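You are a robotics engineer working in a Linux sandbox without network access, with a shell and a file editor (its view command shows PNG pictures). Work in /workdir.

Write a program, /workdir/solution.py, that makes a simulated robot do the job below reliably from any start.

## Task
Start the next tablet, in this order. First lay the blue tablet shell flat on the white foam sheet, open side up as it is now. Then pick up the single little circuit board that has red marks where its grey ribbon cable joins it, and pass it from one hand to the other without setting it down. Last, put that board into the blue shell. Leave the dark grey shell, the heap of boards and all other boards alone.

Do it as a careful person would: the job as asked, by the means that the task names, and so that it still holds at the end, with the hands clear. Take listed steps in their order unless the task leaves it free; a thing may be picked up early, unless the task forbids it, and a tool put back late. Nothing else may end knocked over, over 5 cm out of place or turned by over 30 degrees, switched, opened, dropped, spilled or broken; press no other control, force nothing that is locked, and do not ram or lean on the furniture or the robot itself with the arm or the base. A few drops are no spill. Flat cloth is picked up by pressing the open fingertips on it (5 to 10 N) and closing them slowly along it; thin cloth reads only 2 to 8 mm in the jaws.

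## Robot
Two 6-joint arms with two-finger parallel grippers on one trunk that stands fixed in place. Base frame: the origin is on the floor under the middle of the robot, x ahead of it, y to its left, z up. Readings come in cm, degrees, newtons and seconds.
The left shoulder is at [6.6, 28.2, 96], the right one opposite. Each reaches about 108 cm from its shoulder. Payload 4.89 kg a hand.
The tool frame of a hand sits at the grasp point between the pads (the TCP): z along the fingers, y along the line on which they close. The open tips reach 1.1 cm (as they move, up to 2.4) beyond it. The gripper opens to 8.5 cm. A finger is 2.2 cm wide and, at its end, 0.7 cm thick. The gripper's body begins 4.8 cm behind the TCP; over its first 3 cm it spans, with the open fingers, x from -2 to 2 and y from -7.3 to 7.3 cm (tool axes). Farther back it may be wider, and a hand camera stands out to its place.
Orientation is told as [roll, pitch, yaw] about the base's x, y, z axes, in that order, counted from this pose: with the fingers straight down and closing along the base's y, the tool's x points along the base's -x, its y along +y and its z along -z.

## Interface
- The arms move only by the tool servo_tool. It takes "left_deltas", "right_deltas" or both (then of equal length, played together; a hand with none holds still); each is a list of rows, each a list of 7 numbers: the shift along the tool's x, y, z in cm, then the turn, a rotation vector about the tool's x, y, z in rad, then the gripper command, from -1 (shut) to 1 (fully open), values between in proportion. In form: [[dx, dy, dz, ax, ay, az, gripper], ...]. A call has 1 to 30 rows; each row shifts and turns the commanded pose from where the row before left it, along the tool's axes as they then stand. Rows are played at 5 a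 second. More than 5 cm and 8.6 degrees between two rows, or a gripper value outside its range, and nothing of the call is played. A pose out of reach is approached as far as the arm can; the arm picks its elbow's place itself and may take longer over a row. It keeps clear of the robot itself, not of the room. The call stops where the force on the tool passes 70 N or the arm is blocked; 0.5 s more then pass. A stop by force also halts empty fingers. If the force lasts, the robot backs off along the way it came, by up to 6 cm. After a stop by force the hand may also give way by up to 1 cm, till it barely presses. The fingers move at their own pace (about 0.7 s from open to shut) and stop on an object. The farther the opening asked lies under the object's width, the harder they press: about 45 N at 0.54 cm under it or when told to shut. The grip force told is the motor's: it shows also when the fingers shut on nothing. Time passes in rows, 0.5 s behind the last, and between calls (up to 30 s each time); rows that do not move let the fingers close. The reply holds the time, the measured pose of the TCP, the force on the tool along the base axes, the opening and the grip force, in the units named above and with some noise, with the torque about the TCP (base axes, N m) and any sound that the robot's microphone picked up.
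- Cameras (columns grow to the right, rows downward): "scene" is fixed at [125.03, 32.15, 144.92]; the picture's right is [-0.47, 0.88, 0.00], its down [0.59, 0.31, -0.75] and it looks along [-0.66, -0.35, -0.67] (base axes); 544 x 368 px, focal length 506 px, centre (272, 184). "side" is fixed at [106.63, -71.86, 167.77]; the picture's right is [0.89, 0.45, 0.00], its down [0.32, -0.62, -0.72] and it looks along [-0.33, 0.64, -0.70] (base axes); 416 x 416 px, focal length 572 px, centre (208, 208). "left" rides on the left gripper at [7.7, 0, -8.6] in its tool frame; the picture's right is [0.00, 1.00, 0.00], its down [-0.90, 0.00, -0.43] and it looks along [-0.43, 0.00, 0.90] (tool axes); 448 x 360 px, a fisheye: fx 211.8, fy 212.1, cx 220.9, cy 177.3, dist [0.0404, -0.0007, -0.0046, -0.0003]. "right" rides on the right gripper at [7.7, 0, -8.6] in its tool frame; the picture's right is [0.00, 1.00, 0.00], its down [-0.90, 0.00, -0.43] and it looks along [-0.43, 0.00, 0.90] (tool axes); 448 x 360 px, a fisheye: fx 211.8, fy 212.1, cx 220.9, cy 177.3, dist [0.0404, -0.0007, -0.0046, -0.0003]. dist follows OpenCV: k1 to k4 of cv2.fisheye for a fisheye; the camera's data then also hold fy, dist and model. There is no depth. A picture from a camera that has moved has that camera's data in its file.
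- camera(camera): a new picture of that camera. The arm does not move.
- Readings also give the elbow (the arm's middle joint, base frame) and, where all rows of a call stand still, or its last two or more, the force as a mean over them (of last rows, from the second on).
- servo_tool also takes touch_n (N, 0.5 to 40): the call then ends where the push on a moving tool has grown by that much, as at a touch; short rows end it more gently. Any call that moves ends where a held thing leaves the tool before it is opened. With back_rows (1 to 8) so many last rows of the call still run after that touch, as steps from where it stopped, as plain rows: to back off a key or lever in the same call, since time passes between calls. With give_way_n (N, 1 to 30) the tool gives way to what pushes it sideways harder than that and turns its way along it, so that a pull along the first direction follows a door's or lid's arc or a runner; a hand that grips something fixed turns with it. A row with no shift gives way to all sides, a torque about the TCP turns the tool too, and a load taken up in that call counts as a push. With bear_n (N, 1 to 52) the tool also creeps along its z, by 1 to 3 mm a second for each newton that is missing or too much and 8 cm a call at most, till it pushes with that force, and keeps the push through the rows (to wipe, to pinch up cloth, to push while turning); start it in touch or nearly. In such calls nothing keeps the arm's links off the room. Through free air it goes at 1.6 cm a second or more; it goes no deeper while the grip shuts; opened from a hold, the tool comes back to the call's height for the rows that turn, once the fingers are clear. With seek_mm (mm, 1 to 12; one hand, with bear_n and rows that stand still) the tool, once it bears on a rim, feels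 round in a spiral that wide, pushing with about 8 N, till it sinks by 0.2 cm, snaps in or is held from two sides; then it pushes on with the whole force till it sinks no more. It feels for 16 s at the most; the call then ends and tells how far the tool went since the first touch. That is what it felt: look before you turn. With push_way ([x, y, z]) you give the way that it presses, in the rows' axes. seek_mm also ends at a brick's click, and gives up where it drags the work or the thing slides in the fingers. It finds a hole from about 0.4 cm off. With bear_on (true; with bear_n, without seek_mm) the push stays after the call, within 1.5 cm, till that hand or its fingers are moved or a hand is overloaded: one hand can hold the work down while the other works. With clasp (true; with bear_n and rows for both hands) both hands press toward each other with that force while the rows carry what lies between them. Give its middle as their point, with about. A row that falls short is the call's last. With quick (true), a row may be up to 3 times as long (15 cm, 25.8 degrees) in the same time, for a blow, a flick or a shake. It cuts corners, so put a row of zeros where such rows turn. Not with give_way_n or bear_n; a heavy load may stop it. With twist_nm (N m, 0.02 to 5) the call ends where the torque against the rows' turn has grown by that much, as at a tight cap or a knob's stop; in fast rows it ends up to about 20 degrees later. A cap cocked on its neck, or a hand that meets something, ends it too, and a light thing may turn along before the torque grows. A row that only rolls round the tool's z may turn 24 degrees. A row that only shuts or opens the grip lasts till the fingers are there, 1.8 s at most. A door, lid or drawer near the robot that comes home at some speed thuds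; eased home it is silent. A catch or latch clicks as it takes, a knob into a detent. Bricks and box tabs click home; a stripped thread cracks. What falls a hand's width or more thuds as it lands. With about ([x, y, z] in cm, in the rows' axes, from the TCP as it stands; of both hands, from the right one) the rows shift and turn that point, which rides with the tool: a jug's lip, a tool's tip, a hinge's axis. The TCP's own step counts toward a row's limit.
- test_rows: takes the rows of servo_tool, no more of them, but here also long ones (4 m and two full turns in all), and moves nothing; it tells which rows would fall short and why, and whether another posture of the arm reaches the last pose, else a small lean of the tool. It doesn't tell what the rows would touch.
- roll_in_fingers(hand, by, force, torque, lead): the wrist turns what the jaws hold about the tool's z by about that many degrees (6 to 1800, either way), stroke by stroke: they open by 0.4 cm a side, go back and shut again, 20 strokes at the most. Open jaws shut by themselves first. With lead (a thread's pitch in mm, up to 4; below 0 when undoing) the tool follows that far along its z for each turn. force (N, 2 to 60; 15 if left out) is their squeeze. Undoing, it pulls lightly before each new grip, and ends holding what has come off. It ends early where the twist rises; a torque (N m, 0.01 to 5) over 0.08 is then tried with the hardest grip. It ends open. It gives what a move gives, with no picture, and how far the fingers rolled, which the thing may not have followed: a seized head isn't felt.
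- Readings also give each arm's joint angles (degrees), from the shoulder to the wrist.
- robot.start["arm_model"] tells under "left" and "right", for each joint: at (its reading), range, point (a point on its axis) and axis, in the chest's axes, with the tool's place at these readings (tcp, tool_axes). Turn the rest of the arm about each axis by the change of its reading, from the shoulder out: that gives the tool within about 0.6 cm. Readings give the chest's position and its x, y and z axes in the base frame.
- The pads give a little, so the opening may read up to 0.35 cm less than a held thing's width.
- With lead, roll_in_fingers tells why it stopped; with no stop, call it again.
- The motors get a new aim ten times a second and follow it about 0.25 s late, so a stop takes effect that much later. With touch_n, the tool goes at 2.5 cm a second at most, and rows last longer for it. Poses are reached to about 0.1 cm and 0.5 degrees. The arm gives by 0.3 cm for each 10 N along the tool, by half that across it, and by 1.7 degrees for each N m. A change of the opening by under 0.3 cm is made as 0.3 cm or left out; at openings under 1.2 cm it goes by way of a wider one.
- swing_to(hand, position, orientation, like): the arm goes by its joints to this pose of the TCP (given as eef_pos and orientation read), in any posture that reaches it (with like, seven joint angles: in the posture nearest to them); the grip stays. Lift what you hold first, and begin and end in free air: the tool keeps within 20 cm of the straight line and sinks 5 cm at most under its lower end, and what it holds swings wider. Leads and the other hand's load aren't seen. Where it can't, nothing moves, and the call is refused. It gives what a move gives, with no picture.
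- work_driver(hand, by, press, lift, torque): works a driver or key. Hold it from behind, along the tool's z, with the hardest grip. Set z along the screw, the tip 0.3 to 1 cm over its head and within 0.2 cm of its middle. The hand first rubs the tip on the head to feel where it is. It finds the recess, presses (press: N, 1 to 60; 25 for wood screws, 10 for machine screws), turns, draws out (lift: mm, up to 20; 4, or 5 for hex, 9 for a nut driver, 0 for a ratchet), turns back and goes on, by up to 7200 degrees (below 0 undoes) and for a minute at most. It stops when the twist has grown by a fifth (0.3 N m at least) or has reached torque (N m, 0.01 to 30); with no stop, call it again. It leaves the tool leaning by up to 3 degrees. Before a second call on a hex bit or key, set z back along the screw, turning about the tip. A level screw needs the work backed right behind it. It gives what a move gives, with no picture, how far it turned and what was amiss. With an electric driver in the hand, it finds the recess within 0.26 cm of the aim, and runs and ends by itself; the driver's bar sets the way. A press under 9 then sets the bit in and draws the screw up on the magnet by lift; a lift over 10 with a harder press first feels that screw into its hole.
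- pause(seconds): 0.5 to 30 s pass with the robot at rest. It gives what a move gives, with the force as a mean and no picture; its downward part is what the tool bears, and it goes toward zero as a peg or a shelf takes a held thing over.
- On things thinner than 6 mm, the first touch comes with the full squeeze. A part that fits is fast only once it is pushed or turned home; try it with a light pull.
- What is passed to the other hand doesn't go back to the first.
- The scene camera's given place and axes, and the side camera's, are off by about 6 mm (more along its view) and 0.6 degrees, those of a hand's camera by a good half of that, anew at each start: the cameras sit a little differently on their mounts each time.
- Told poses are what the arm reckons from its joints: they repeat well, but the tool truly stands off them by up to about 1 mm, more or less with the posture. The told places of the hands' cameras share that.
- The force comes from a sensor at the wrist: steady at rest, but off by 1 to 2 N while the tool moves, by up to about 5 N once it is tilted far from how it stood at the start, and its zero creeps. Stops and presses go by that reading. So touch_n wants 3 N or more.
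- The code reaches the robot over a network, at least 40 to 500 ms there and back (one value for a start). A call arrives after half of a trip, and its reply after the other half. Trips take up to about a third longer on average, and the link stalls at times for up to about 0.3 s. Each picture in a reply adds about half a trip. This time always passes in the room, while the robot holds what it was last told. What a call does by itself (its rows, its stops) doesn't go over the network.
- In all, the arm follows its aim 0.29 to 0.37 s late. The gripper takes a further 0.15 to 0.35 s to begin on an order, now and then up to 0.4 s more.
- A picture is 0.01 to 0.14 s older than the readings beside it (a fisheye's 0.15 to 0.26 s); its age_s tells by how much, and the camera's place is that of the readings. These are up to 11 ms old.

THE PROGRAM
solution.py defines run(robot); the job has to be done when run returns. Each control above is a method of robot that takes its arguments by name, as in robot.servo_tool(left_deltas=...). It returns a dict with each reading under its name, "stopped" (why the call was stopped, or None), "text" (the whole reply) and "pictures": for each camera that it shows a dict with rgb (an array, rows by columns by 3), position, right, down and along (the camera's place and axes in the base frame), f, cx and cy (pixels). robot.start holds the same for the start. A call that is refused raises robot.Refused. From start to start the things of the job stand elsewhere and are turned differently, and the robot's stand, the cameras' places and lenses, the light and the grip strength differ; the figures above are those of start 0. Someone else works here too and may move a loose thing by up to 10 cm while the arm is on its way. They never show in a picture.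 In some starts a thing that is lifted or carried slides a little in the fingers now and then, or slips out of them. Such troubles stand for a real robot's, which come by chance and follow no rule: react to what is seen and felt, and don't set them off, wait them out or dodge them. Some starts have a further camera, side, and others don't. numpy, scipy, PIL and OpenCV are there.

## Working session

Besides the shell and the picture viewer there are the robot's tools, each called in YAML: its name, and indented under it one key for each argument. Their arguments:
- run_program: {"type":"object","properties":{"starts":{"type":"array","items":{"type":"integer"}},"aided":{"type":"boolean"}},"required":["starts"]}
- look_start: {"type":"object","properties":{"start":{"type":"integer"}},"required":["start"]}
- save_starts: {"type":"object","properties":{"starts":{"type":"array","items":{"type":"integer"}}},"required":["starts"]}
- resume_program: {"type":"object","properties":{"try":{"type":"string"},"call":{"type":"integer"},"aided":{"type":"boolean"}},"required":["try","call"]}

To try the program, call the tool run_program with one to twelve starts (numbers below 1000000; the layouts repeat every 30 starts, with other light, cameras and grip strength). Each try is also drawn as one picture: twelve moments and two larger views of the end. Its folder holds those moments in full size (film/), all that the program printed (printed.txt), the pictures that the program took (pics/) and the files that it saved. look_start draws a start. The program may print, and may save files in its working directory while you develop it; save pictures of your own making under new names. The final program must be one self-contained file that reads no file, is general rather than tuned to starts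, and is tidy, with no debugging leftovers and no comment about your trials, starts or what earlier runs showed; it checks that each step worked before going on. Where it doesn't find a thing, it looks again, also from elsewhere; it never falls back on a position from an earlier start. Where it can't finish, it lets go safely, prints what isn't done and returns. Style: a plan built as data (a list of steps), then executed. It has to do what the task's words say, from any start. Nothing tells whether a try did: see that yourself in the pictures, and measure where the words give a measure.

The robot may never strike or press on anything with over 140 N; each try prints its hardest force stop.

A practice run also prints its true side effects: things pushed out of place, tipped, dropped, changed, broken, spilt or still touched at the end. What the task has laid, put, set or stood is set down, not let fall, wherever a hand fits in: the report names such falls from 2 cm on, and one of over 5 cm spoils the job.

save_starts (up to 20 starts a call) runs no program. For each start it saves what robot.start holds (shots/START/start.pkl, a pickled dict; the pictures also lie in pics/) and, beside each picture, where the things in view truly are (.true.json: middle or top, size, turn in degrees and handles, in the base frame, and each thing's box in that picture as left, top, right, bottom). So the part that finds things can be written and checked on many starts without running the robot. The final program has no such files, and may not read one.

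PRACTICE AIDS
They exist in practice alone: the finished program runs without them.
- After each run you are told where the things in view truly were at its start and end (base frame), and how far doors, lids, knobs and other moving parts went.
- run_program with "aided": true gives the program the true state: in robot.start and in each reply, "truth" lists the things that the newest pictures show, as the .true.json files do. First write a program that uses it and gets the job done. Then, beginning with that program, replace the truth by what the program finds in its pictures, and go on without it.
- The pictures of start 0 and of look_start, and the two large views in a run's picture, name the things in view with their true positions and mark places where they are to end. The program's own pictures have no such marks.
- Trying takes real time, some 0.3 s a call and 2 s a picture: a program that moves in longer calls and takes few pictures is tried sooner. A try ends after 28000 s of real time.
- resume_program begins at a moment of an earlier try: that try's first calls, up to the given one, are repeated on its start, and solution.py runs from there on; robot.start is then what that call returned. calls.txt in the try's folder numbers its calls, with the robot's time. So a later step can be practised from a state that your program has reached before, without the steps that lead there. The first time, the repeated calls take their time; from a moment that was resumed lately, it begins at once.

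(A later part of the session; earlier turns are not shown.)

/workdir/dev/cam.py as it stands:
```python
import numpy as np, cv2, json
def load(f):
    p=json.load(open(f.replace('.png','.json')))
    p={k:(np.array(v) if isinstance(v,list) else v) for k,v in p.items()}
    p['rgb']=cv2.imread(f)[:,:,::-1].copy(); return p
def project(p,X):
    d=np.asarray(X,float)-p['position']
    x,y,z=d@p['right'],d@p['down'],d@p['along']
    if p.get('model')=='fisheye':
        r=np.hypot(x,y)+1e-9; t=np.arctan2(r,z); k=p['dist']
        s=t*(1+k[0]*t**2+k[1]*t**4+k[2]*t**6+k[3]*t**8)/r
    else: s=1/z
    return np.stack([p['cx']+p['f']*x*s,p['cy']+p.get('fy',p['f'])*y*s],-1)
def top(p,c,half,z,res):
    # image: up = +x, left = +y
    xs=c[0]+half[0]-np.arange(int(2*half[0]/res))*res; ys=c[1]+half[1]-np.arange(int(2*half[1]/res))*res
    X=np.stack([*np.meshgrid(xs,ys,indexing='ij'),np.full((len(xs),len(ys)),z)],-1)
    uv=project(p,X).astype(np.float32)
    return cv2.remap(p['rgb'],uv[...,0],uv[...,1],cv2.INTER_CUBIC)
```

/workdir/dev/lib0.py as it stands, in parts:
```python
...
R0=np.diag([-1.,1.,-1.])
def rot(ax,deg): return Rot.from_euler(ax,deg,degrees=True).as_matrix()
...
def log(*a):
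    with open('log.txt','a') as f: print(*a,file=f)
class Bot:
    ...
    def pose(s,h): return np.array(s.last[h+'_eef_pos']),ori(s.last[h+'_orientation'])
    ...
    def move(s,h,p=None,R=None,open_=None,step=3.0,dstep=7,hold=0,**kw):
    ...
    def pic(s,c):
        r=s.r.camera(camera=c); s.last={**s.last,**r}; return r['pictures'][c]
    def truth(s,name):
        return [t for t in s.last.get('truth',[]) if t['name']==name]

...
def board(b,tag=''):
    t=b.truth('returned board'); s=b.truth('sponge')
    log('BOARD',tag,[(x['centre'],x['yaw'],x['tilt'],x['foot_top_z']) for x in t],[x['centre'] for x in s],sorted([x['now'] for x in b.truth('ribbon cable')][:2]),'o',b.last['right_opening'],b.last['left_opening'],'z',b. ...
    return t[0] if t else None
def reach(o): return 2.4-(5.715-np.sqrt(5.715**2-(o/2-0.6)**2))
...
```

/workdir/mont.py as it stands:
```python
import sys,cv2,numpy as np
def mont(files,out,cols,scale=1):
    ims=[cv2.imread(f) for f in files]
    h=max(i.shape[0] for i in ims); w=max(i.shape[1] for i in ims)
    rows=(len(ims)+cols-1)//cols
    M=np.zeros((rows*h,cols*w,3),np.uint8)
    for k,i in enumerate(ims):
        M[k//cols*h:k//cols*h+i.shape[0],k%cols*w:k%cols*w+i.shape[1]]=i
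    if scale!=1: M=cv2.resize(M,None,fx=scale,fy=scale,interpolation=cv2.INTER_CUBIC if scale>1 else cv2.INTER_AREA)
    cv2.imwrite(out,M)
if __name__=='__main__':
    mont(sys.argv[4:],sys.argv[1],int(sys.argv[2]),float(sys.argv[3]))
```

```bash
cd /workdir; d=$(ls -d runs/* | tail -1); grep BOARD $d/log.txt | cut -c7-220 | sed 's/\] \[[^]]*\]$//; s/\[\[7[^]]*\]\]//'
```

```text
=== depth 0.6 off 1.95 lean 0 short False bench False press 0 [([72.0, -11.0, 79.4], 90.0, 0, [79.2, 79.5])]  [2.0, 8.3] o 8.52 8.52 z 94.97 F [-0.5, -0.1, 0.6
down [([72.0, -11.1, 79.3], 90.0, 1, [79.1, 79.5])]  [1.9, 8.8] o 3.64 8.52 z 81.12 F [0.1, 0.0, 4.3
shut [([72.1, -11.1, 79.3], 91.0, 3, [79.0, 79.5])]  [-2.9, 9.6] o 2.52 8.52 z 81.13 F [-0.5, -0.2, 4.4
up [([72.0, -11.1, 81.4], 91.0, 3, [81.1, 81.7])]  [7.7, 20.0] o 2.52 8.52 z 83.23 F [-0.3, -0.6, -1.1
back [([72.1, -11.0, 79.4], 91.0, 0, [79.2, 79.5])]  [2.3, 9.2] o 3.56 8.52 z 83.95 F [-0.4, 0.3, 0.1
=== depth 0.45 off 1.95 lean 0 short False bench False press 0 [([72.1, -11.0, 79.4], 91.0, 0, [79.2, 79.5])]  [2.3, 9.2] o 3.56 8.52 z 83.95 F [-0.4, 0.3, 0.1
down [([72.1, -11.0, 79.3], 91.0, 1, [79.1, 79.5])]  [2.5, 9.3] o 3.56 8.52 z 81.28 F [-0.2, -0.3, 3.3
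shut [([72.1, -11.0, 79.3], 91.0, 2, [79.0, 79.5])]  [-2.4, 9.6] o 2.48 8.52 z 81.29 F [0.5, -0.6, 2.8
up [([72.1, -11.1, 81.4], 91.0, 3, [81.2, 81.7])]  [7.9, 20.7] o 2.48 8.52 z 83.44 F [-0.4, 0.3, -0.6
back [([72.1, -11.1, 79.4], 91.0, 0, [79.2, 79.5])]  [2.3, 9.2] o 3.56 8.52 z 84.07 F [-1.2, -0.3, -0.4
=== depth 0.3 off 1.95 lean 0 short False bench False press 0 [([72.1, -11.1, 79.4], 91.0, 0, [79.2, 79.5])]  [2.3, 9.2] o 3.56 8.52 z 84.07 F [-1.2, -0.3, -0.4
down [([72.1, -11.1, 79.4], 91.0, 1, [79.2, 79.5])]  [2.3, 9.2] o 3.6 8.52 z 81.36 F [-0.7, -0.8, 1.4
shut [([72.2, -11.2, 79.3], 92.0, 2, [79.1, 79.5])]  [-2.9, 9.8] o 2.52 8.52 z 81.32 F [-0.2, -0.8, 3.2
up [([72.1, -11.2, 81.7], 92.0, 2, [81.5, 81.9])]  [7.9, 20.1] o 2.52 8.52 z 83.69 F [-0.4, -0.7, 0.2
back [([72.1, -11.2, 79.4], 92.0, 0, [79.2, 79.5])]  [1.9, 9.2] o 3.6 8.52 z 84.22 F [-0.5, -0.6, -0.5
=== depth 0.55 off 1.95 lean 12 short False bench False press 0 [([72.1, -11.2, 79.4], 92.0, 0, [79.2, 79.5])]  [1.9, 9.2] o 3.6 8.52 z 84.22 F [-0.5, -0.6, -0.5
down [([72.3, -11.2, 79.4], 92.0, 3, [79.1, 79.6])]  [1.7, 9.2] o 3.6 8.52 z 81.09 F [-1.5, -0.4, 3.3
shut [([72.2, -11.2, 79.3], 92.0, 4, [79.0, 79.7])]  [-1.9, 9.8] o 2.48 8.52 z 81.11 F [-1.1, 0.1, 2.7
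up [([72.1, -11.2, 81.6], 92.0, 5, [81.2, 81.9])]  [8.0, 20.7] o 2.48 8.52 z 83.31 F [-1.3, -0.5, -0.6
back [([72.2, -11.3, 79.4], 93.0, 0, [79.2, 79.5])]  [1.8, 9.1] o 3.56 8.52 z 84.0 F [-1.8, 0.1, -0.9
=== depth 0.6 off 1.95 lean 0 short False bench False press 0 [([72.2, -11.3, 79.4], 93.0, 0, [79.2, 79.5])]  [1.8, 9.1] o 3.56 8.52 z 84.0 F [-1.8, 0.1, -0.9
down [([72.2, -11.2, 79.3], 93.0, 2, [79.1, 79.5])]  [1.3, 9.1] o 3.6 8.52 z 81.15 F [0.0, -0.3, 4.5
shut [([72.2, -11.3, 79.3], 93.0, 3, [79.0, 79.6])]  [-3.5, 9.7] o 2.52 8.52 z 81.16 F [0.3, -0.1, 4.2
up [([72.2, -11.4, 81.4], 94.0, 4, [81.1, 81.7])]  [8.2, 19.1] o 2.52 8.52 z 83.24 F [-0.8, -0.7, -0.3
bench [([80.4, -0.4, 76.9], 64.0, 5, [76.6, 77.3])]  [-53.1, 120.0] o 2.52 8.52 z 78.76 F [-1.1, -0.5, 1.6
bench [([79.1, -3.8, 76.5], 67.0, 18, [76.0, 77.1])]  [-14.7, 72.4] o 3.96 8.52 z 83.97 F [-0.9, 0.2, 0.0
=== depth 0 off 1.95 lean 0 short False bench True press 0 [([79.1, -3.8, 76.5], 67.0, 18, [76.0, 77.1])]  [-14.7, 72.4] o 3.96 8.52 z 83.97 F [-0.9, 0.2, 0.0
down [([79.1, -3.8, 76.5], 67.0, 18, [76.0, 77.1])]  [-14.7, 72.4] o 3.56 8.52 z 78.29 F [-1.7, -1.2, 1.7
shut [([78.9, -4.4, 77.0], 66.0, 52, [75.9, 78.1])]  [33.8, 53.5] o 0.72 8.52 z 79.58 F [-6.0, -1.9, 22.6
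up [([79.0, -4.1, 77.3], 51.0, 86, [75.9, 78.6])]  [8.3, 15.0] o 0.24 8.52 z 80.08 F [-3.1, -5.9, 11.4
back [([79.4, -3.2, 76.5], 58.0, 9, [76.0, 77.1])]  [2.2, 4.5] o 3.6 8.52 z 80.73 F [-1.0, -0.5, -0.6
=== depth 0 off 1.95 lean 0 short False bench True press 0.3 [([79.4, -3.2, 76.5], 58.0, 9, [76.0, 77.1])]  [2.2, 4.5] o 3.6 8.52 z 80.73 F [-1.0, -0.5, -0.6
down [([79.4, -3.2, 76.5], 58.0, 9, [76.0, 77.1])]  [2.2, 4.5] o 3.6 8.52 z 78.3 F [-2.5, -0.7, 5.8
shut [([79.3, -3.2, 76.5], 58.0, 9, [76.0, 77.1])]  [1.3, 4.6] o 2.52 8.52 z 78.38 F [-1.8, -2.9, 7.8
up [([79.3, -3.1, 78.5], 58.0, 9, [78.0, 79.1])]  [3.6, 13.5] o 2.52 8.52 z 80.38 F [-0.9, -0.9, -0.6
back [([79.3, -3.1, 76.5], 58.0, 9, [76.0, 77.1])]  [0.8, 5.2] o 3.56 8.52 z 81.28 F [-0.4, -0.3, 0.1
=== depth 0 off 0 lean 0 short True bench True press 0 [([79.3, -3.1, 76.5], 58.0, 9, [76.0, 77.1])]  [0.8, 5.2] o 3.56 8.52 z 81.28 F [-0.4, -0.3, 0.1
down [([79.3, -3.1, 76.5], 58.0, 9, [76.0, 77.1])]  [0.8, 5.2] o 5.4 8.52 z 78.73 F [-1.1, -1.4, 1.3
shut [([79.5, -3.2, 76.2], 57.0, 0, [76.0, 76.3])]  [-9.5, 8.7] o 0.0 8.52 z 78.72 F [-0.8, -0.2, 0.5
up [([79.5, -3.2, 76.2], 57.0, 0, [76.0, 76.3])]  [-9.5, 8.7] o 0.0 8.52 z 81.25 F [-0.6, -0.7, -0.4
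back [([79.5, -3.2, 76.2], 57.0, 0, [76.0, 76.3])]  [-7.1, 9.9] o 5.36 8.52 z 81.68 F [-1.0, -1.3, -0.4
=== depth 0 off 0 lean 0 short True bench True press 0.3 [([79.5, -3.2, 76.2], 57.0, 0, [76.0, 76.3])]  [-7.1, 9.9] o 5.36 8.52 z 81.68 F [-1.0, -1.3, -0.4
down [([79.5, -3.2, 76.2], 57.0, 0, [76.0, 76.3])]  [-7.1, 9.9] o 5.4 8.52 z 78.71 F [-1.5, -0.9, 5.2
shut [([79.6, -3.2, 76.2], 57.0, 0, [76.0, 76.3])]  [-7.1, 10.0] o 0.0 8.52 z 78.68 F [-3.6, -1.8, 5.6
up [([79.6, -3.2, 76.2], 57.0, 0, [76.0, 76.3])]  [-7.1, 10.0] o 0.0 8.52 z 79.8 F [-1.2, 0.0, -1.0
back [([79.6, -3.2, 76.2], 57.0, 0, [76.0, 76.3])]  [-7.1, 10.0] o 5.4 8.52 z 81.75 F [-1.6, 0.1, -1.3
```

```bash
cd /workdir
cat >> dev/lib0.py <<'E'
def turn(axis,deg): return Rot.from_rotvec(np.asarray(axis,float)*np.radians(deg)).as_matrix()
def bframe(yaw,pitch=0,roll=0):
    # columns: ribbon dir r, m (toward B's end), up
    return rot('z',yaw)@rot('y',-pitch)@rot('x',roll)
def grip(end,lean,along,depth):
    # tool pose in board frame; end=-1: A's end; lean toward own end; lowest corner/centre
    e=np.array([0,end,0.]); z=-np.cos(np.radians(lean))*Z-np.sin(np.radians(lean))*e
    out=np.cos(np.radians(lean))*e-np.sin(np.radians(lean))*Z
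    x=out if lean<30 else -out
    corner=e*along-Z*(depth+0.1)
    return corner-1.1*out-reach(2.6)*z,np.column_stack([x,np.cross(z,x),z])
def bmove(b,h,g,c,B,back=0,**kw):
    R=B@g[1]; return b.move(h,np.array(c)+B@g[0]-back*R[:,2],R,**kw)
E
cat > dev/e6.py <<'E'
def run(robot):
    b=Bot(robot)
    t=board(b); c=np.array([*t['centre'][:2],79.3]); B=bframe(t['yaw'])
    f=np.array(b.truth('foam sheet')[0]['centre'])
    gA=grip(-1,0,3.05,0.45); gB=grip(1,68,0.95,0.7)
    b.move('right',[66,c[1],95],rot('z',90)@R0)
    bmove(b,'right',gA,c,B,back=3,open_=3.6)
    bmove(b,'right',gA,c,B,step=0.4,hold=1)
    b.move('right',open_=0,hold=3); board(b,'shut')
    bmove(b,'right',gA,c+[0,0,1.5],B,step=0.5)
    bmove(b,'right',gA,c+[0,0,2],bframe(90,22)); board(b,'up'); b.pic('right')
    H=np.array([f[0]-5.5,f[1]-2.5,80.5]); BH=bframe(25,22,25)
    bmove(b,'right',gA,H+[0,0,1],bframe(25,22),step=2)
    bmove(b,'right',gA,H,BH); board(b,'there'); b.pic('right')
    b.move('left',[70,22,98],rot('z',80)@R0)
    bmove(b,'left',gB,H+[0,0,5],BH,back=12,open_=4.2); log(b.last['left_joint angles'],b.last['right_joint angles'])
    b.pic('left')
    bmove(b,'left',gB,H,BH,back=3,touch_n=8)
    b.pic('left')
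    bmove(b,'left',gB,H,BH,step=0.5,touch_n=5); board(b,'B in'); log(b.last['left_joint angles'],b.last['right_joint angles'])
    b.pic('left');b.pic('right');b.pic('scene');b.pic('side')
    b.move('left',open_=0,hold=3); board(b,'B shut')
    b.move('right',open_=4.0,hold=3); board(b,'A open')
    bmove(b,'right',gA,H-2*BH[:,1],BH,back=2,step=1); board(b,'A off')
    b.move('right',[72,-22,100],rot('z',90)@R0);b.pic('left')
    BP=bframe(25,0,20)
    bmove(b,'left',gB,H-[0,0,2.3],bframe(25,18,20)); board(b,'low')
    bmove(b,'left',gB,H-[0,0,2.8],BP); board(b,'level')
    bmove(b,'left',gB,H-[0,0,5],BP,step=0.15,touch_n=3); board(b,'touch');b.pic('scene')
    b.move('left',open_=3.8,hold=3); board(b,'open')
    p,_=b.pose('left')
    b.move('left',p+[0,0,4],step=1); board(b,'off');b.pic('left')
    b.move('left',[70,22,98],rot('z',80)@R0)
    for press in (0,0.3):
      for short in (0,1):
        t=board(b,'== repick %s %s'%(press,short)); c=np.array(t['centre']); c[2]=76.2; B=bframe(t['yaw'])
        g=grip(-1,0,3.05,0)
        if short: g=(np.array([0,0,2.1]),rot('z',-90)@g[1])
        o=5.4 if short else 3.6
        bmove(b,'right',g,c,B,back=5,open_=o)
        bmove(b,'right',g,c,B,back=1)
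        bmove(b,'right',g,c,B,back=-1,step=0.15,touch_n=4); p=b.pose('right')[0]; board(b,'down')
        b.move('right',p-[0,0,press],hold=1)
        b.move('right',open_=0,hold=3); board(b,'shut')
        b.move('right',p+[0,0,1.5],step=0.5,hold=2); board(b,'up')
        b.move('right',p+[0,0,0.2],step=0.5); b.move('right',open_=o,hold=3); b.move('right',p+[0,0,5])
E
cat dev/lib0.py dev/e6.py > solution.py
```

```text
(no output)
```

run_program:
  starts: [4]
  aided: true

```text
start 4: the program ran to its end; ended at 131 s after 69 calls; force stops 1, the hardest at 70 N; side effects: reel board is still touched; reel board went back to the first hand; picture: runs/009_start4/film.png
truly, at the start (base frame, cm): tablet shell middle [63.4, 4.8, 76.4], turned 165.0 degrees; foam sheet middle [92.1, -13.3, 76.0], its own corners [[76.8, -3.6, 76.1], [78.9, -22.3, 76.1], [107.4, -23.0, 75.8], [105.3, -4.2, 75.8]], 100% lying open; returned board middle [67.0, -16.0, 79.4], turned 90.0 degrees; screw shaker middle [64.0, 28.5, 77.5], turned -70.0 degrees; steel bracket middle [69.9, -52.4, 96.6], turned -115.0 degrees; earth cord middle [65.8, -24.7, 76.2]; sponge middle [67.0, -16.0, 77.6]; ribbon cable middle [67.0, -11.4, 79.2], turned to 2.0 degrees (shut 0.0, open 120.0); strap snap middle [75.2, -23.2, 77.0], turned 134.0 degrees; tweezer leg middle [66.5, -57.4, 96.9], turned to -0.0 degrees (shut 0.0, open 3.0); wrist strap middle [77.8, -25.9, 77.1], its own corners [[75.4, -23.7, 76.1], [75.7, -23.4, 76.1], [75.7, -23.4, 78.2], [75.5, -23.7, 78.2]], 17% lying open; tweezers middle [66.8, -57.4, 96.9], turned -56.0 degrees; ribbon cable middle [75.4, -38.8, 77.5], turned to -8.6 degrees (shut 0.0, open 120.0); ribbon cable middle [72.4, -42.6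, 76.7], turned to -0.7 degrees (shut 0.0, open 120.0); ribbon cable middle [73.6, -40.8, 76.1], turned to -0.9 degrees (shut 0.0, open 120.0); ribbon cable middle [67.0, -4.9, 78.5], turned to 8.3 degrees (shut 0.0, open 120.0)
truly, at the end (base frame, cm): tablet shell middle [63.4, 4.8, 76.4], turned 165.0 degrees; foam sheet middle [94.3, -13.5, 76.0], its own corners [[79.1, -3.7, 76.1], [81.0, -22.4, 76.1], [109.5, -23.2, 75.8], [107.5, -4.5, 75.8]], 100% lying open; returned board middle [85.8, -16.6, 80.4], turned 111.0 degrees; ribbon cable middle [84.1, -12.5, 79.4], turned to 16.7 degrees (shut 0.0, open 120.0); ribbon cable middle [81.7, -6.7, 77.3], turned to 2.7 degrees (shut 0.0, open 120.0); wrist strap middle [77.8, -25.9, 77.1], its own corners [[75.4, -23.7, 76.1], [75.7, -23.4, 76.1], [75.7, -23.4, 78.2], [75.5, -23.7, 78.2]], 17% lying open; strap snap middle [75.2, -23.2, 77.0], turned 134.0 degrees; charging board middle [86.9, -33.3, 76.1], turned -128.0 degrees; charging board middle [82.8, -34.3, 76.2], turned -145.0 degrees; charging board middle [87.3, -35.6, 77.3], turned -142.0 degrees; charging board middle [85.7, -35.4, 76.5], turned -138.0 degrees; sponge middle [67.0, -16.2, 77.6]; charging board middle [82.8, -35.8, 76.9], turned -141.0 degrees; charging board middle [81.8, -36.2, 77.7], turned -137.0 degrees; charging board middle [85.1, -36.7, 77.1], turned -148.0 degrees; charging board middle [89.9, -36.4, 76.3], turned -144.0 degrees
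truly, parts that move: ribbon cable turns from 0 (shut) to 120 (open) degrees: 2 at the start, 2 to 2 on the way, 2 at the end; tweezer leg turns from 0 (shut) to 3 (open) degrees: -0 at the start, -0 to -0 on the way, -0 at the end; ribbon cable turns from 0 (shut) to 120 (open) degrees: -8.6 at the start, -8.6 to -8.6 on the way, -8.6 at the end; ribbon cable turns from 0 (shut) to 120 (open) degrees: -0.7 at the start, -0.7 to -0.7 on the way, -0.7 at the end; ribbon cable turns from 0 (shut) to 120 (open) degrees: -0.9 at the start, -0.9 to -0.9 on the way, -0.9 at the end; ribbon cable turns from 0 (shut) to 120 (open) degrees: 8.3 at the start, 8.3 to 8.3 on the way, 8.3 at the end; ribbon cable turns from 0 (shut) to 120 (open) degrees: 0.5 at the start, 0.5 to 0.5 on the way, 0.5 at the end; ribbon cable turns from 0 (shut) to 120 (open) degrees: -0.4 at the start, -0.4 to -0.4 on the way, -0.4 at the end
```

```bash
cd /workdir; d=$(ls -d runs/* | tail -1); grep -v "stop None" $d/log.txt | cut -c1-230 | sed 's/\[\[6[^]]*\]\]//; s/ T \[[^]]*\]//; s/^BOARD//'; python mont.py v/a.png 4 0.85 $(ls $d/pics/*.png | grep -v 000_ | tail -n +2 | sed -n '1p;3,9p')
```

```text
  [([67.0, -16.0, 79.4], 90.0, 0, [79.2, 79.5])]  [-8.6, 2.0] o 8.53 8.53 z 105.01 F [0.0, 0.0, 0.0] [0.0, 0.0, 0.0]
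 shut [([67.0, -15.9, 79.3], 90.0, 3, [79.1, 79.6])]  [-1.9, 9.5] o 2.52 8.53 z 81.27 F [0.5, -0.4, 3.1] [-0.2, 0.0, 0.0]
 up [([67.0, -15.8, 81.1], 89.0, 20, [80.4, 81.8])]  [8.6, 23.4] o 2.52 8.53 z 82.94 F [-0.8, 0.5, -0.2] [0.2, 0.1, 0.0]
 there [([86.6, -15.8, 80.5], 24.0, 35, [78.9, 82.1])] [] [9.2, 23.4] o 2.52 8.53 z 81.39 F [-0.7, 0.5, 0.9] [-0.1, -0.2, 0.1]
[21.7, 44.3, 0.0, 78.9, 168.7, 74.5, 134.6] [-1.8, 54.4, 0.0, 67.0, 128.7, 57.7, -119.5]
 B in [([86.5, -15.8, 80.4], 24.0, 35, [78.9, 82.0])]  [9.2, 23.1] o 2.48 4.25 z 81.3 F [-0.8, 0.5, 0.7] [0.0, 0.6, 0.7]
[24.0, 65.6, 0.0, 58.0, 169.1, 76.0, 136.4] [-1.8, 54.4, 0.0, 67.0, 128.7, 57.7, -119.5]
 B shut [([86.6, -15.8, 80.5], 24.0, 35, [78.9, 82.0])]  [9.2, 22.9] o 2.48 2.48 z 81.33 F [0.2, 1.1, 0.6] [-1.4, -0.2, 0.2]
 A open [([86.6, -15.8, 80.5], 24.0, 35, [78.9, 82.0])]  [9.2, 22.9] o 4.0 2.48 z 81.33 F [-0.7, 0.6, 0.7] [-0.3, 0.6, 0.6]
 A off [([86.6, -15.8, 80.5], 24.0, 35, [78.9, 82.1])] [] [9.2, 22.8] o 4.0 2.48 z 82.1 F [-0.8, 1.1, 0.3] [-0.3, 0.2, 0.2]
 low [([86.7, -15.8, 78.1], 24.0, 30, [76.7, 79.5])]  [9.2, 23.1] o 4.0 2.48 z 99.94 F [0.3, 0.5, -0.5] [0.1, 0.7, 0.5]
 level [([86.6, -15.8, 77.7], 24.0, 23, [76.6, 78.7])]  [-1.0, 7.8] o 4.0 2.48 z 99.94 F [0.3, 0.5, -0.7] [-0.2, 0.9, 0.0]
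mv left t 49.5 aim [ 85.68 -13.82  77.47] at [85.69, -13.81, 79.02] [0.1, 48.0, 115.1] F [0.3, 0.4, 0.9] o 2.48 35.1 stop stopped in row 8 (left hand): the force on the tool changed by as much as was asked;
 touch [([86.6, -15.8, 77.0], 24.0, 23, [76.0, 78.0])]  [-3.2, 5.9] o 4.0 2.48 z 99.94 F [0.2, 0.2, -0.8] [0.3, 0.4, 0.9]
 open [([86.7, -15.9, 76.3], 27.0, 0, [76.2, 76.5])]  [0.5, 1.3] o 4.0 3.8 z 99.93 F [0.0, 0.5, -0.4] [-0.1, 0.8, -0.3]
 off [([86.7, -15.9, 76.3], 27.0, 0, [76.2, 76.5])]  [0.5, 1.3] o 4.0 3.8 z 99.93 F [0.4, 0.2, -0.8] [0.1, 0.8, -0.9]
 == repick 0 0 [([86.7, -15.9, 76.3], 27.0, 0, [76.2, 76.5])]  [-8.6, -3.5] o 4.0 3.8 z 99.94 F [0.1, 1.0, -1.1] [0.1, 0.4, -0.1]
mv right t 63.8 aim [ 87.59 -17.64  77.46] at [87.6, -17.59, 78.57] [0.0, -0.2, 117.1] F [0.3, 0.2, 1.2] o 3.6 0.2 stop stopped in row 9 (right hand): the force on the tool changed by as much as was asked; t
 down [([86.7, -15.9, 76.3], 27.0, 0, [76.2, 76.5])] [] [0.5, 1.4] o 3.6 3.8 z 78.57 F [0.3, 0.2, 1.2] [0.3, -0.5, -0.3]
 shut [([86.6, -15.5, 76.3], 25.0, 3, [76.0, 76.5])] [] [-0.5, 3.0] o 0.0 3.8 z 78.69 F [0.2, 0.9, 1.6] [0.2, -0.4, -0.2]
mv right t 69.1 aim [ 87.6  -17.59  80.07] at [87.67, -17.58, 79.91] [-0.2, -0.2, 117.1] F [-0.1, 0.0, -0.8] o 0.0 21.8 stop stopped in row 4 (right hand): the held thing left the tool; the commanded pose i
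 up [([86.5, -15.4, 76.3], 24.0, 0, [76.2, 76.5])] [] [0.4, 1.6] o 0.0 3.8 z 79.91 F [-0.1, 0.0, -0.8] [0.4, -0.3, -0.3]
 == repick 0 1 [([86.5, -15.4, 76.3], 24.0, 0, [76.2, 76.5])] [] [0.4, 1.6] o 3.6 3.8 z 83.52 F [-0.2, 1.0, -0.9] [0.3, -0.2, 0.0]
mv right t 81.7 aim [ 86.5 -15.4  77.3] at [86.52, -15.45, 78.27] [0.0, -0.1, 23.7] F [0.1, 0.1, 1.1] o 5.4 0.1 stop stopped in row 11 (right hand): the force on the tool changed by as much as was asked; the c
 down [([86.5, -15.4, 76.3], 24.0, 0, [76.2, 76.5])]  [0.4, 1.6] o 5.4 3.8 z 78.27 F [0.1, 0.1, 1.1] [0.2, -0.1, -0.3]
 shut [([86.7, -15.8, 76.6], 23.0, 11, [76.0, 77.2])]  [-0.0, 2.4] o 1.6 3.8 z 79.03 F [-3.2, 5.8, 13.8] [0.1, 0.2, 0.1]
 up [([86.9, -16.4, 76.8], 23.0, 17, [76.0, 77.6])]  [-1.6, 4.2] o 0.93 3.8 z 79.42 F [-2.3, 4.8, 6.7] [0.1, 0.3, -0.1]
 == repick 0.3 0 [([86.1, -14.5, 80.0], 23.0, 5, [79.6, 80.3])]  [1.9, 16.0] o 5.45 3.8 z 81.85 F [0.5, 0.2, -0.7] [0.2, 0.3, 0.1]
mv right t 102.0 aim [ 86.86 -16.29  77.46] at [86.93, -16.22, 78.56] [-0.1, 0.3, 113.0] F [0.6, 0.6, 0.6] o 3.65 1.0 stop stopped in row 10 (right hand): the force on the tool changed by as much as was asked; 
 down [([86.6, -16.4, 76.4], 112.0, 4, [76.1, 76.8])]  [-1.0, 0.8] o 3.65 3.8 z 78.56 F [0.6, 0.6, 0.6] [0.1, 0.3, -0.1]
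 shut [([87.5, -16.0, 76.5], 112.0, 11, [76.0, 77.1])]  [-1.9, 2.2] o 1.65 3.8 z 79.0 F [-7.5, -2.0, 14.1] [0.6, 0.0, -0.1]
 up [([88.0, -15.8, 76.8], 112.0, 18, [76.0, 77.7])]  [-2.3, 3.4] o 0.55 3.8 z 79.51 F [-2.4, -0.5, 3.8] [0.5, 0.4, 0.3]
 == repick 0.3 1 [([86.7, -16.2, 80.5], 112.0, 5, [80.2, 80.9])]  [3.5, 17.7] o 3.67 3.8 z 82.62 F [0.0, 0.3, -0.8] [0.5, 0.3, -0.1]
mv right t 119.2 aim [ 86.7 -16.2  77.3] at [86.74, -16.25, 78.26] [0.1, 0.2, 112.0] F [-0.5, 0.7, 0.8] o 5.47 0.4 stop stopped in row 10 (right hand): the force on the tool changed by as much as was asked; 
 down [([85.6, -16.7, 76.4], 111.0, 4, [76.1, 76.7])]  [-1.1, 0.9] o 5.47 3.8 z 78.26 F [-0.5, 0.7, 0.8] [0.5, 0.4, 0.1]
mv right t 123.1 aim [ 86.74 -16.25  78.23] at [86.59, -16.31, 79.16] [-0.3, 0.2, 112.1] F [-2.8, -0.3, 6.1] o 1.4 23.9 stop stopped in row 1 (right hand): the force on the tool passed its limit at 70 N (the r
 shut [([87.3, -16.0, 76.6], 111.0, 13, [76.0, 77.3])]  [-2.2, 2.8] o 1.4 3.8 z 79.16 F [-2.8, -0.3, 6.1] [0.0, 0.4, -0.3]
 up [([87.7, -15.8, 76.9], 111.0, 20, [76.0, 77.8])]  [-3.3, 4.1] o 0.47 3.8 z 79.62 F [0.3, 0.6, -0.5] [-0.1, 0.2, -0.4]
```

View /workdir/v/a.png

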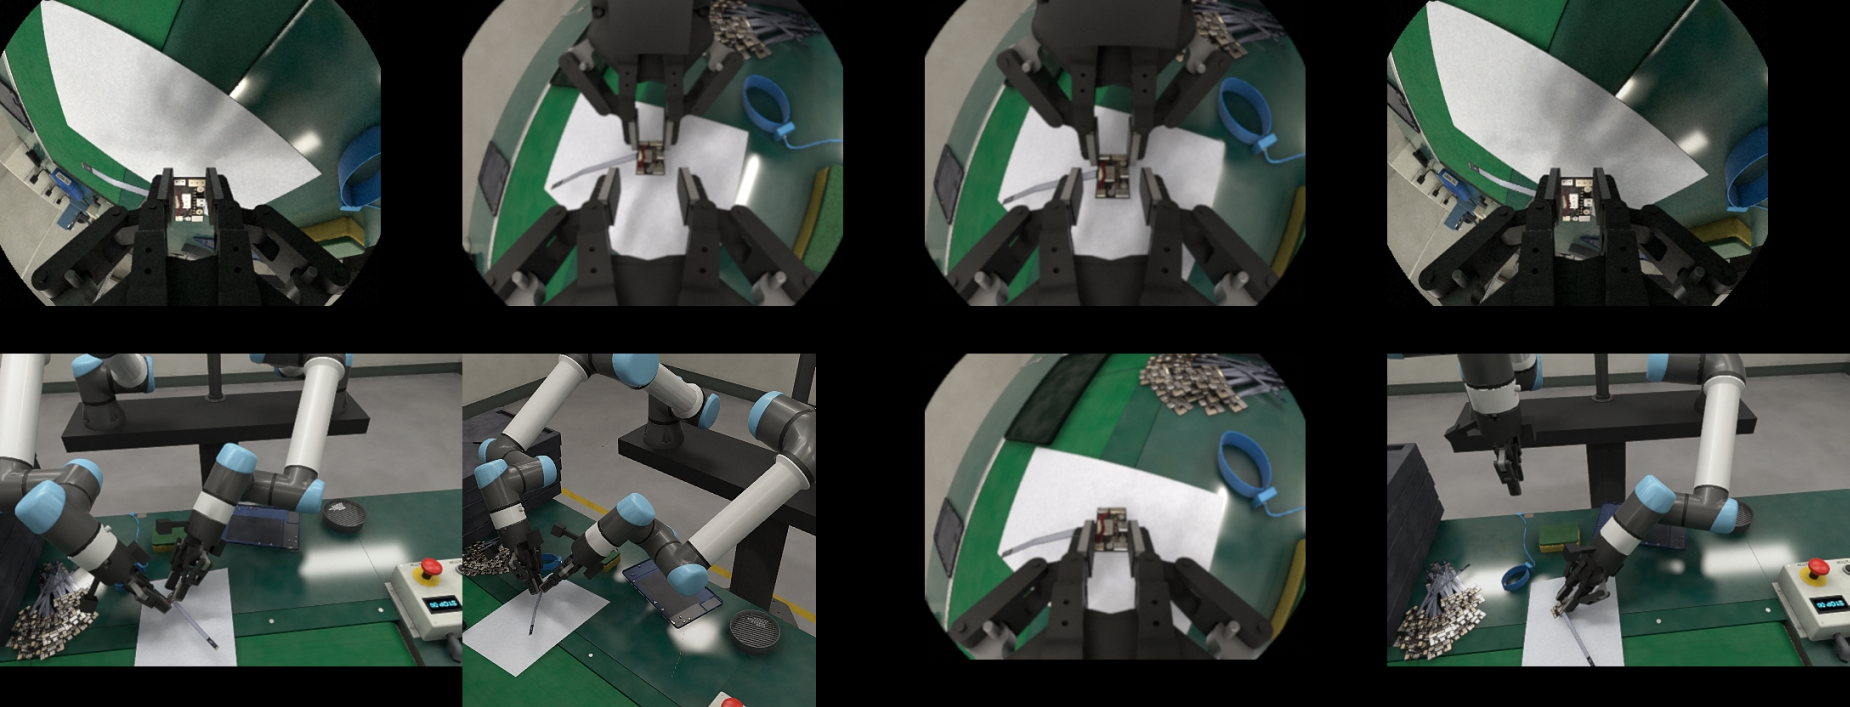

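```bash
cd /workdir
cat > dev/e7.py <<'E'
def run(robot):
    b=Bot(robot)
    t=board(b); c=np.array([*t['centre'][:2],79.3]); B=bframe(t['yaw'])
    gA=grip(-1,0,3.05,0.45)
    b.move('right',[66,c[1],95],rot('z',90)@R0)
    bmove(b,'right',gA,c,B,back=3,open_=3.6)
    bmove(b,'right',gA,c,B,step=0.4,hold=1)
    b.move('right',open_=0,hold=3)
    bmove(b,'right',gA,c+[0,0,1.5],B,step=0.5)
    bmove(b,'right',gA,c+[0,0,2],bframe(90,22))
    H=np.array([74,-4,81.])
    bmove(b,'right',gA,H,bframe(90,22))
    bmove(b,'right',gA,H-[0,0,2.5],bframe(90,18))
    bmove(b,'right',gA,H-[0,0,3.5],B)
    bmove(b,'right',gA,H-[0,0,6],B,step=0.15,touch_n=3)
    b.move('right',open_=3.6,hold=3); p=b.pose('right')[0]
    b.move('right',p+[0,0,5]); b.pic('right')
    for short,press,lean,slow in ((0,0,0,0),(0,6,0,0),(0,6,0,1),(1,0,0,0),(1,6,0,1),(0,15,0,1),(0,6,15,1),(1,6,15,1),(1,6,30,1)):
        t=board(b,'== repick %s'%((short,press,lean,slow),)); c=np.array(t['centre']); c[2]=76.1; B=bframe(t['yaw'])
        g=grip(-1,lean,3.05 if lean==0 else 1.9,0)
        if short: g=grip(-1,lean,1.1 if lean==0 else 0.4,0); g=(rot('z',-90)@g[0],rot('z',-90)@g[1])
        w=4.4 if short else 2.6; o=w+0.7
        bmove(b,'right',g,c,B,back=5,open_=o)
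        bmove(b,'right',g,c+[0,0,0.8],B)
        bmove(b,'right',g,c-[0,0,0.8],B,step=0.15,touch_n=4); p=b.pose('right')[0]; board(b,'down')
        if press:
            gs=[(w+0.7-0.15*i)/4.25-1 for i in ([0,0,0,1,2,3,4,5,6,7,8,8,8] if slow else [0,0,0,9,9,9,9])]
            b.last=robot.servo_tool(right_deltas=[[0]*6+[x] for x in gs],bear_n=press); b.grip['right']=gs[-1]
        else: b.move('right',open_=w-0.6,hold=3)
        board(b,'shut')
        b.move('right',p+[0,0,1.5],step=0.5,hold=2); board(b,'up')
        b.move('right',p+[0,0,0.15],step=0.5); b.move('right',open_=o,hold=3); b.move('right',p+[0,0,5])
E
cat dev/lib0.py dev/e7.py > solution.py
python - <<'E'
import sys; sys.path.insert(0,'dev')
from cam import *
ims=[]
for s,c,z,ctr in((0,'scene',96.5,(75,-45)),(28,'scene',96.5,(75,-50)),(6,'scene',76,(80,-45)),(9,'scene',96.5,(70,-40))):
    im=top(load(f'shots/{s}/pics/000_{c}.png'),ctr,(30,20),z,0.125)
    im=np.clip(im*1.5,0,255).astype(np.uint8)
    for k in range(0,480,40): im[k,::4]=(255,255,0)
    for k in range(0,320,40): im[::4,k]=(255,255,0)
    ims.append(im)
cv2.imwrite('v/a.png',np.hstack(ims)[:,:,::-1])
E
```

```text
(no output)
```

run_program:
  starts: [1]
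  aided: true

```text
start 1: the program ran to its end; ended at 194 s after 86 calls; force stops 1, the hardest at 70 N; side effects: none; picture: runs/010_start1/film.png
truly, at the start (base frame, cm): tablet shell middle [91.8, 15.0, 76.4], turned 5.0 degrees; foam sheet middle [102.1, -13.3, 76.0], its own corners [[86.8, -3.6, 76.1], [88.9, -22.3, 76.1], [117.4, -23.0, 75.8], [115.3, -4.2, 75.8]], 100% lying open; returned board middle [77.0, -16.0, 79.4], turned 90.0 degrees; screw shaker middle [74.0, 28.5, 77.5], turned -70.0 degrees; ribbon cable middle [77.0, -11.4, 79.2], turned to 2.0 degrees (shut 0.0, open 120.0); sponge middle [77.0, -16.0, 77.6]; earth cord middle [75.8, -24.7, 76.2]; ribbon cable middle [77.0, -4.9, 78.5], turned to 8.3 degrees (shut 0.0, open 120.0); strap snap middle [85.2, -23.2, 77.0], turned 134.0 degrees; wrist strap middle [87.8, -25.9, 77.1], its own corners [[85.4, -23.7, 76.1], [85.7, -23.4, 76.1], [85.7, -23.4, 78.2], [85.5, -23.7, 78.2]], 17% lying open; tweezer leg middle [76.5, -57.4, 96.9], turned to -0.0 degrees (shut 0.0, open 3.0); ribbon cable middle [85.4, -38.8, 77.5], turned to -8.6 degrees (shut 0.0, open 120.0)
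truly, at the end (base frame, cm): tablet shell middle [91.8, 15.0, 76.4], turned 5.0 degrees; foam sheet middle [102.1, -13.3, 76.0], its own corners [[86.8, -3.6, 76.1], [88.9, -22.3, 76.1], [117.4, -23.0, 75.8], [115.3, -4.2, 75.8]], 100% lying open; returned board middle [75.2, -7.2, 76.2], turned 86.0 degrees; ribbon cable middle [75.5, -2.6, 76.1], turned to 0.6 degrees (shut 0.0, open 120.0); ribbon cable middle [75.9, 4.0, 76.0], turned to -0.6 degrees (shut 0.0, open 120.0); sponge middle [77.0, -15.8, 77.6]; earth cord middle [75.8, -24.7, 76.2]; strap snap middle [85.2, -23.2, 77.0], turned 134.0 degrees; wrist strap middle [87.8, -25.9, 77.1], its own corners [[85.4, -23.7, 76.1], [85.7, -23.4, 76.1], [85.7, -23.4, 78.2], [85.5, -23.7, 78.2]], 17% lying open; screw shaker middle [74.0, 28.5, 77.5], turned -70.0 degrees; charging board middle [90.1, -35.6, 76.3], turned -135.0 degrees; charging board middle [92.8, -34.3, 76.2], turned -145.0 degrees; ribbon cable middle [85.4, -38.8, 77.5], turned to -8.6 degrees (shut 0.0, open 120.0); charging board middle [91.8, -36.2, 77.7], turned -137.0 degrees; charging board middle [92.8, -35.8, 76.9], turned -141.0 degrees; charging board middle [96.9, -33.3, 76.1], turned -128.0 degrees
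truly, parts that move: ribbon cable turns from 0 (shut) to 120 (open) degrees: 2 at the start, 2 to 2 on the way, 2 at the end; ribbon cable turns from 0 (shut) to 120 (open) degrees: 8.3 at the start, 8.3 to 8.3 on the way, 8.3 at the end; tweezer leg turns from 0 (shut) to 3 (open) degrees: -0 at the start, -0 to -0 on the way, -0 at the end; ribbon cable turns from 0 (shut) to 120 (open) degrees: -8.6 at the start, -8.6 to -8.6 on the way, -8.6 at the end; ribbon cable turns from 0 (shut) to 120 (open) degrees: -0.9 at the start, -0.9 to -0.9 on the way, -0.9 at the end; ribbon cable turns from 0 (shut) to 120 (open) degrees: -0.7 at the start, -0.7 to -0.7 on the way, -0.7 at the end; ribbon cable turns from 0 (shut) to 120 (open) degrees: 0.5 at the start, 0.5 to 0.5 on the way, 0.5 at the end; ribbon cable turns from 0 (shut) to 120 (open) degrees: -3.5 at the start, -3.5 to -3.5 on the way, -3.5 at the end
```

```bash
cd /workdir; d=$(ls -d runs/* | tail -1); grep "BOARD" $d/log.txt | cut -c1-230 | sed 's/\[\[7[^]]*\]\]//; s/\] \[[^]]*\]$//; s/^BOARD//'
```

```text
  [([77.0, -16.0, 79.4], 90.0, 0, [79.2, 79.5])]  [2.0, 8.3] o 8.51 8.51 z 104.54 F [0.0, 0.0, 0.0
 == repick (0, 0, 0, 0) [([75.1, -7.3, 76.2], 88.0, 0, [76.0, 76.3])]  [-0.6, 0.6] o 3.61 8.51 z 83.48 F [0.5, -0.1, -0.8
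 down [([75.1, -7.3, 76.2], 88.0, 0, [76.0, 76.3])]  [-0.6, 0.6] o 3.28 8.51 z 78.3 F [0.3, -0.2, 0.6
 shut [([75.1, -7.3, 76.2], 88.0, 0, [76.0, 76.3])]  [-0.6, 0.6] o 1.91 8.51 z 78.55 F [-0.9, 0.0, 5.4
 up [([75.1, -7.3, 76.2], 88.0, 0, [76.0, 76.3])]  [-0.6, 0.6] o 1.96 8.51 z 79.6 F [0.5, 0.1, -0.6
 == repick (0, 6, 0, 0) [([75.1, -7.3, 76.2], 88.0, 0, [76.0, 76.3])]  [-0.6, 0.6] o 3.37 8.51 z 83.15 F [1.0, -0.4, -0.9
 down [([75.1, -7.3, 76.2], 88.0, 0, [76.0, 76.3])]  [-0.6, 0.6] o 3.37 8.51 z 78.3 F [0.2, 0.1, 0.0
 shut [([75.1, -7.3, 76.2], 88.0, 0, [76.0, 76.3])]  [-0.6, 0.6] o 1.85 8.51 z 78.6 F [1.3, 0.1, 5.8
 up [([75.1, -7.3, 76.2], 88.0, 0, [76.0, 76.3])]  [-0.6, 0.6] o 1.8 8.51 z 79.42 F [0.4, -0.6, -0.8
 == repick (0, 6, 0, 1) [([75.1, -7.3, 76.2], 88.0, 0, [76.0, 76.3])]  [-0.6, 0.6] o 3.28 8.51 z 83.37 F [-0.2, -0.5, -0.5
 down [([75.1, -7.3, 76.2], 88.0, 0, [76.0, 76.3])]  [-0.6, 0.6] o 3.28 8.51 z 78.3 F [0.3, 0.1, 0.6
 shut [([75.1, -7.4, 76.2], 88.0, 0, [76.0, 76.3])]  [-0.6, 0.6] o 1.87 8.51 z 78.58 F [-0.2, -1.1, 4.6
 up [([75.1, -7.4, 76.2], 88.0, 0, [76.0, 76.3])]  [-0.6, 0.6] o 2.2 8.51 z 79.83 F [0.0, -0.6, -0.8
 == repick (1, 0, 0, 0) [([75.1, -7.4, 76.2], 88.0, 0, [76.0, 76.3])]  [-0.6, 0.6] o 3.28 8.51 z 83.33 F [0.5, -0.6, -1.0
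 down [([75.1, -7.4, 76.2], 88.0, 0, [76.0, 76.3])]  [-0.6, 0.6] o 5.08 8.51 z 78.06 F [0.1, -0.3, 0.0
 shut [([75.1, -7.4, 76.2], 88.0, 0, [76.0, 76.3])]  [-0.6, 0.6] o 3.81 8.51 z 78.43 F [-0.5, -0.3, 6.5
 up [([75.1, -7.4, 76.2], 88.0, 0, [76.0, 76.3])]  [-0.6, 0.6] o 3.81 8.51 z 79.21 F [0.2, -0.3, -0.8
 == repick (1, 6, 0, 1) [([75.1, -7.4, 76.2], 88.0, 0, [76.0, 76.3])]  [-0.6, 0.6] o 5.08 8.51 z 82.77 F [0.1, -0.4, -1.1
 down [([75.1, -7.4, 76.2], 88.0, 0, [76.0, 76.3])]  [-0.6, 0.6] o 5.08 8.51 z 78.06 F [0.7, 0.0, 0.6
 shut [([75.2, -7.3, 76.2], 88.0, 0, [76.0, 76.3])]  [-0.6, 0.6] o 3.96 8.51 z 78.43 F [-0.1, -1.2, 4.6
 up [([75.2, -7.3, 76.2], 88.0, 0, [76.0, 76.3])]  [-0.6, 0.6] o 3.96 8.51 z 79.32 F [0.3, -0.3, -1.0
 == repick (0, 15, 0, 1) [([75.2, -7.3, 76.2], 88.0, 0, [76.0, 76.3])]  [-0.6, 0.6] o 5.17 8.51 z 82.82 F [0.4, -0.7, -1.5
 down [([75.2, -7.3, 76.2], 88.0, 0, [76.0, 76.3])]  [-0.6, 0.6] o 3.37 8.51 z 78.31 F [0.0, -0.3, -0.1
 shut [([75.2, -7.3, 76.2], 88.0, 0, [76.0, 76.3])]  [-0.6, 0.6] o 3.67 8.51 z 78.28 F [0.4, -0.5, -0.2
 up [([75.2, -7.3, 76.2], 88.0, 0, [76.0, 76.3])]  [-0.6, 0.6] o 2.16 8.51 z 79.8 F [0.3, -0.3, -0.7
 == repick (0, 6, 15, 1) [([75.2, -7.3, 76.2], 88.0, 0, [76.0, 76.3])]  [-0.6, 0.6] o 3.37 8.51 z 83.31 F [-0.3, -0.3, -0.7
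 down [([75.2, -7.3, 76.2], 88.0, 0, [76.0, 76.3])]  [-0.6, 0.6] o 3.37 8.51 z 78.52 F [0.2, -0.8, 1.3
 shut [([75.2, -7.3, 76.2], 87.0, 0, [76.0, 76.3])]  [-0.6, 0.6] o 2.49 8.51 z 78.56 F [0.8, -3.3, 5.7
 up [([75.0, -7.2, 77.4], 87.0, 1, [77.2, 77.5])]  [-2.8, 7.3] o 2.49 8.51 z 79.74 F [0.2, -0.9, -0.2
 == repick (1, 6, 15, 1) [([75.0, -7.2, 76.2], 87.0, 0, [76.0, 76.3])]  [-0.6, 0.6] o 3.28 8.51 z 83.59 F [1.1, -0.6, -0.6
 down [([75.0, -7.2, 76.2], 87.0, 0, [76.0, 76.3])]  [-0.6, 0.6] o 5.08 8.51 z 78.26 F [-0.7, 0.5, 0.6
 shut [([75.0, -7.2, 76.2], 86.0, 0, [76.0, 76.3])]  [-0.6, 0.6] o 4.4 8.51 z 78.39 F [-1.8, -0.6, 6.5
 up [([75.0, -7.3, 77.2], 86.0, 0, [77.0, 77.4])]  [-3.1, 6.5] o 4.4 8.51 z 79.47 F [-0.3, -0.2, -0.8
 == repick (1, 6, 30, 1) [([75.1, -7.3, 76.2], 86.0, 0, [76.0, 76.3])]  [-0.6, 0.6] o 5.08 8.51 z 83.35 F [-0.2, 0.2, -0.9
 down [([75.1, -7.3, 76.2], 86.0, 0, [76.0, 76.3])]  [-0.6, 0.6] o 5.08 8.51 z 81.1 F [-1.3, 0.0, -1.0
 shut [([75.3, -6.5, 77.2], 86.0, 58, [76.0, 78.3])]  [-58.0, -0.0] o 3.92 8.51 z 79.07 F [-1.9, -2.1, 5.0
 up [([75.2, -7.2, 76.2], 86.0, 0, [76.0, 76.3])]  [-0.6, 0.6] o 3.87 8.51 z 82.28 F [-1.0, 0.7, -1.5
```

View /workdir/v/a.png

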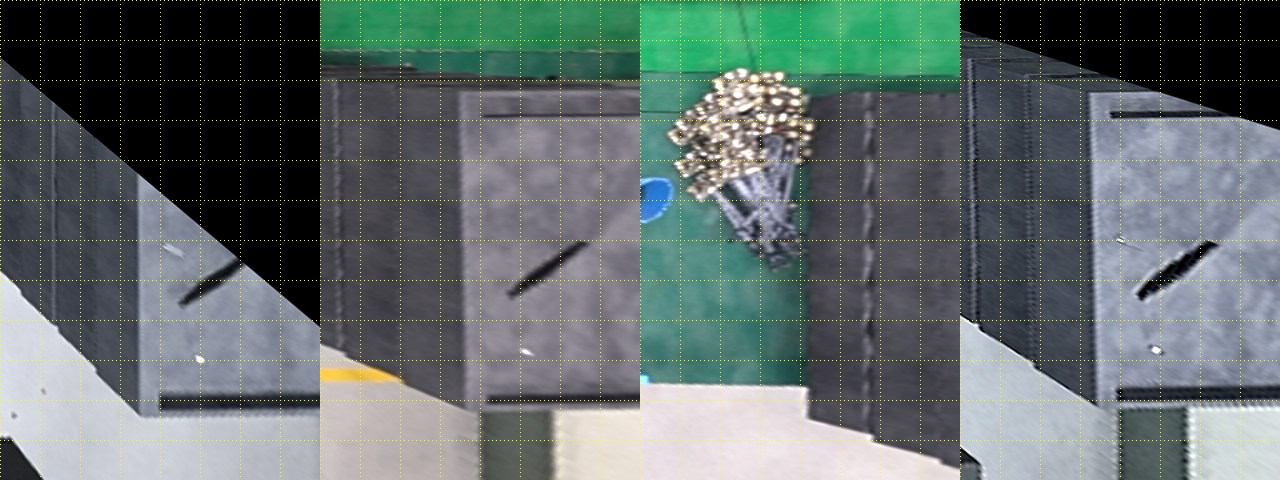

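```bash
cd /workdir; grep "70 N" runs/010_start1/log.txt | cut -c1-200
python - <<'E'
import sys; sys.path.insert(0,'dev')
from cam import *
def ortho(p,c,yaw,half,z,res):
    a=np.radians(yaw); u=np.array([np.cos(a),np.sin(a),0]); v=np.array([-u[1],u[0],0])
    us=np.arange(-half[0],half[0],res); vs=np.arange(-half[1],half[1],res)
    X=np.array([c[0],c[1],z])+us[:,None,None]*u+vs[None,:,None]*v
    uv=project(p,X).astype(np.float32)
    return cv2.remap(p['rgb'],uv[...,0],uv[...,1],cv2.INTER_CUBIC)
P='runs/004_start0/pics/'
im=ortho(load(P+'002_left.png'),(68.5,9.3),-163,(8,13),76.15,0.025)
im=np.clip(im*1.4,0,255).astype(np.uint8)
for k in range(0,640,40): im[k,::5]=(255,255,0) if k!=320 else (255,0,0)
for k in range(0,1040,40): im[::5,k]=(255,255,0) if k!=520 else (255,0,0)
b=ortho(load(P+'010_right.png'),(72.0,-10.5),90,(3.2,3.2),79.45,0.01)
for k in range(20,640,50): b[k,::5]=(255,255,0) if k!=320 else (255,0,0); b[::5,k]=(255,255,0) if k!=320 else (255,0,0)
cv2.imwrite('v/a.png',np.hstack([im,b])[:,:,::-1])
E
```

```text
(no output)
```

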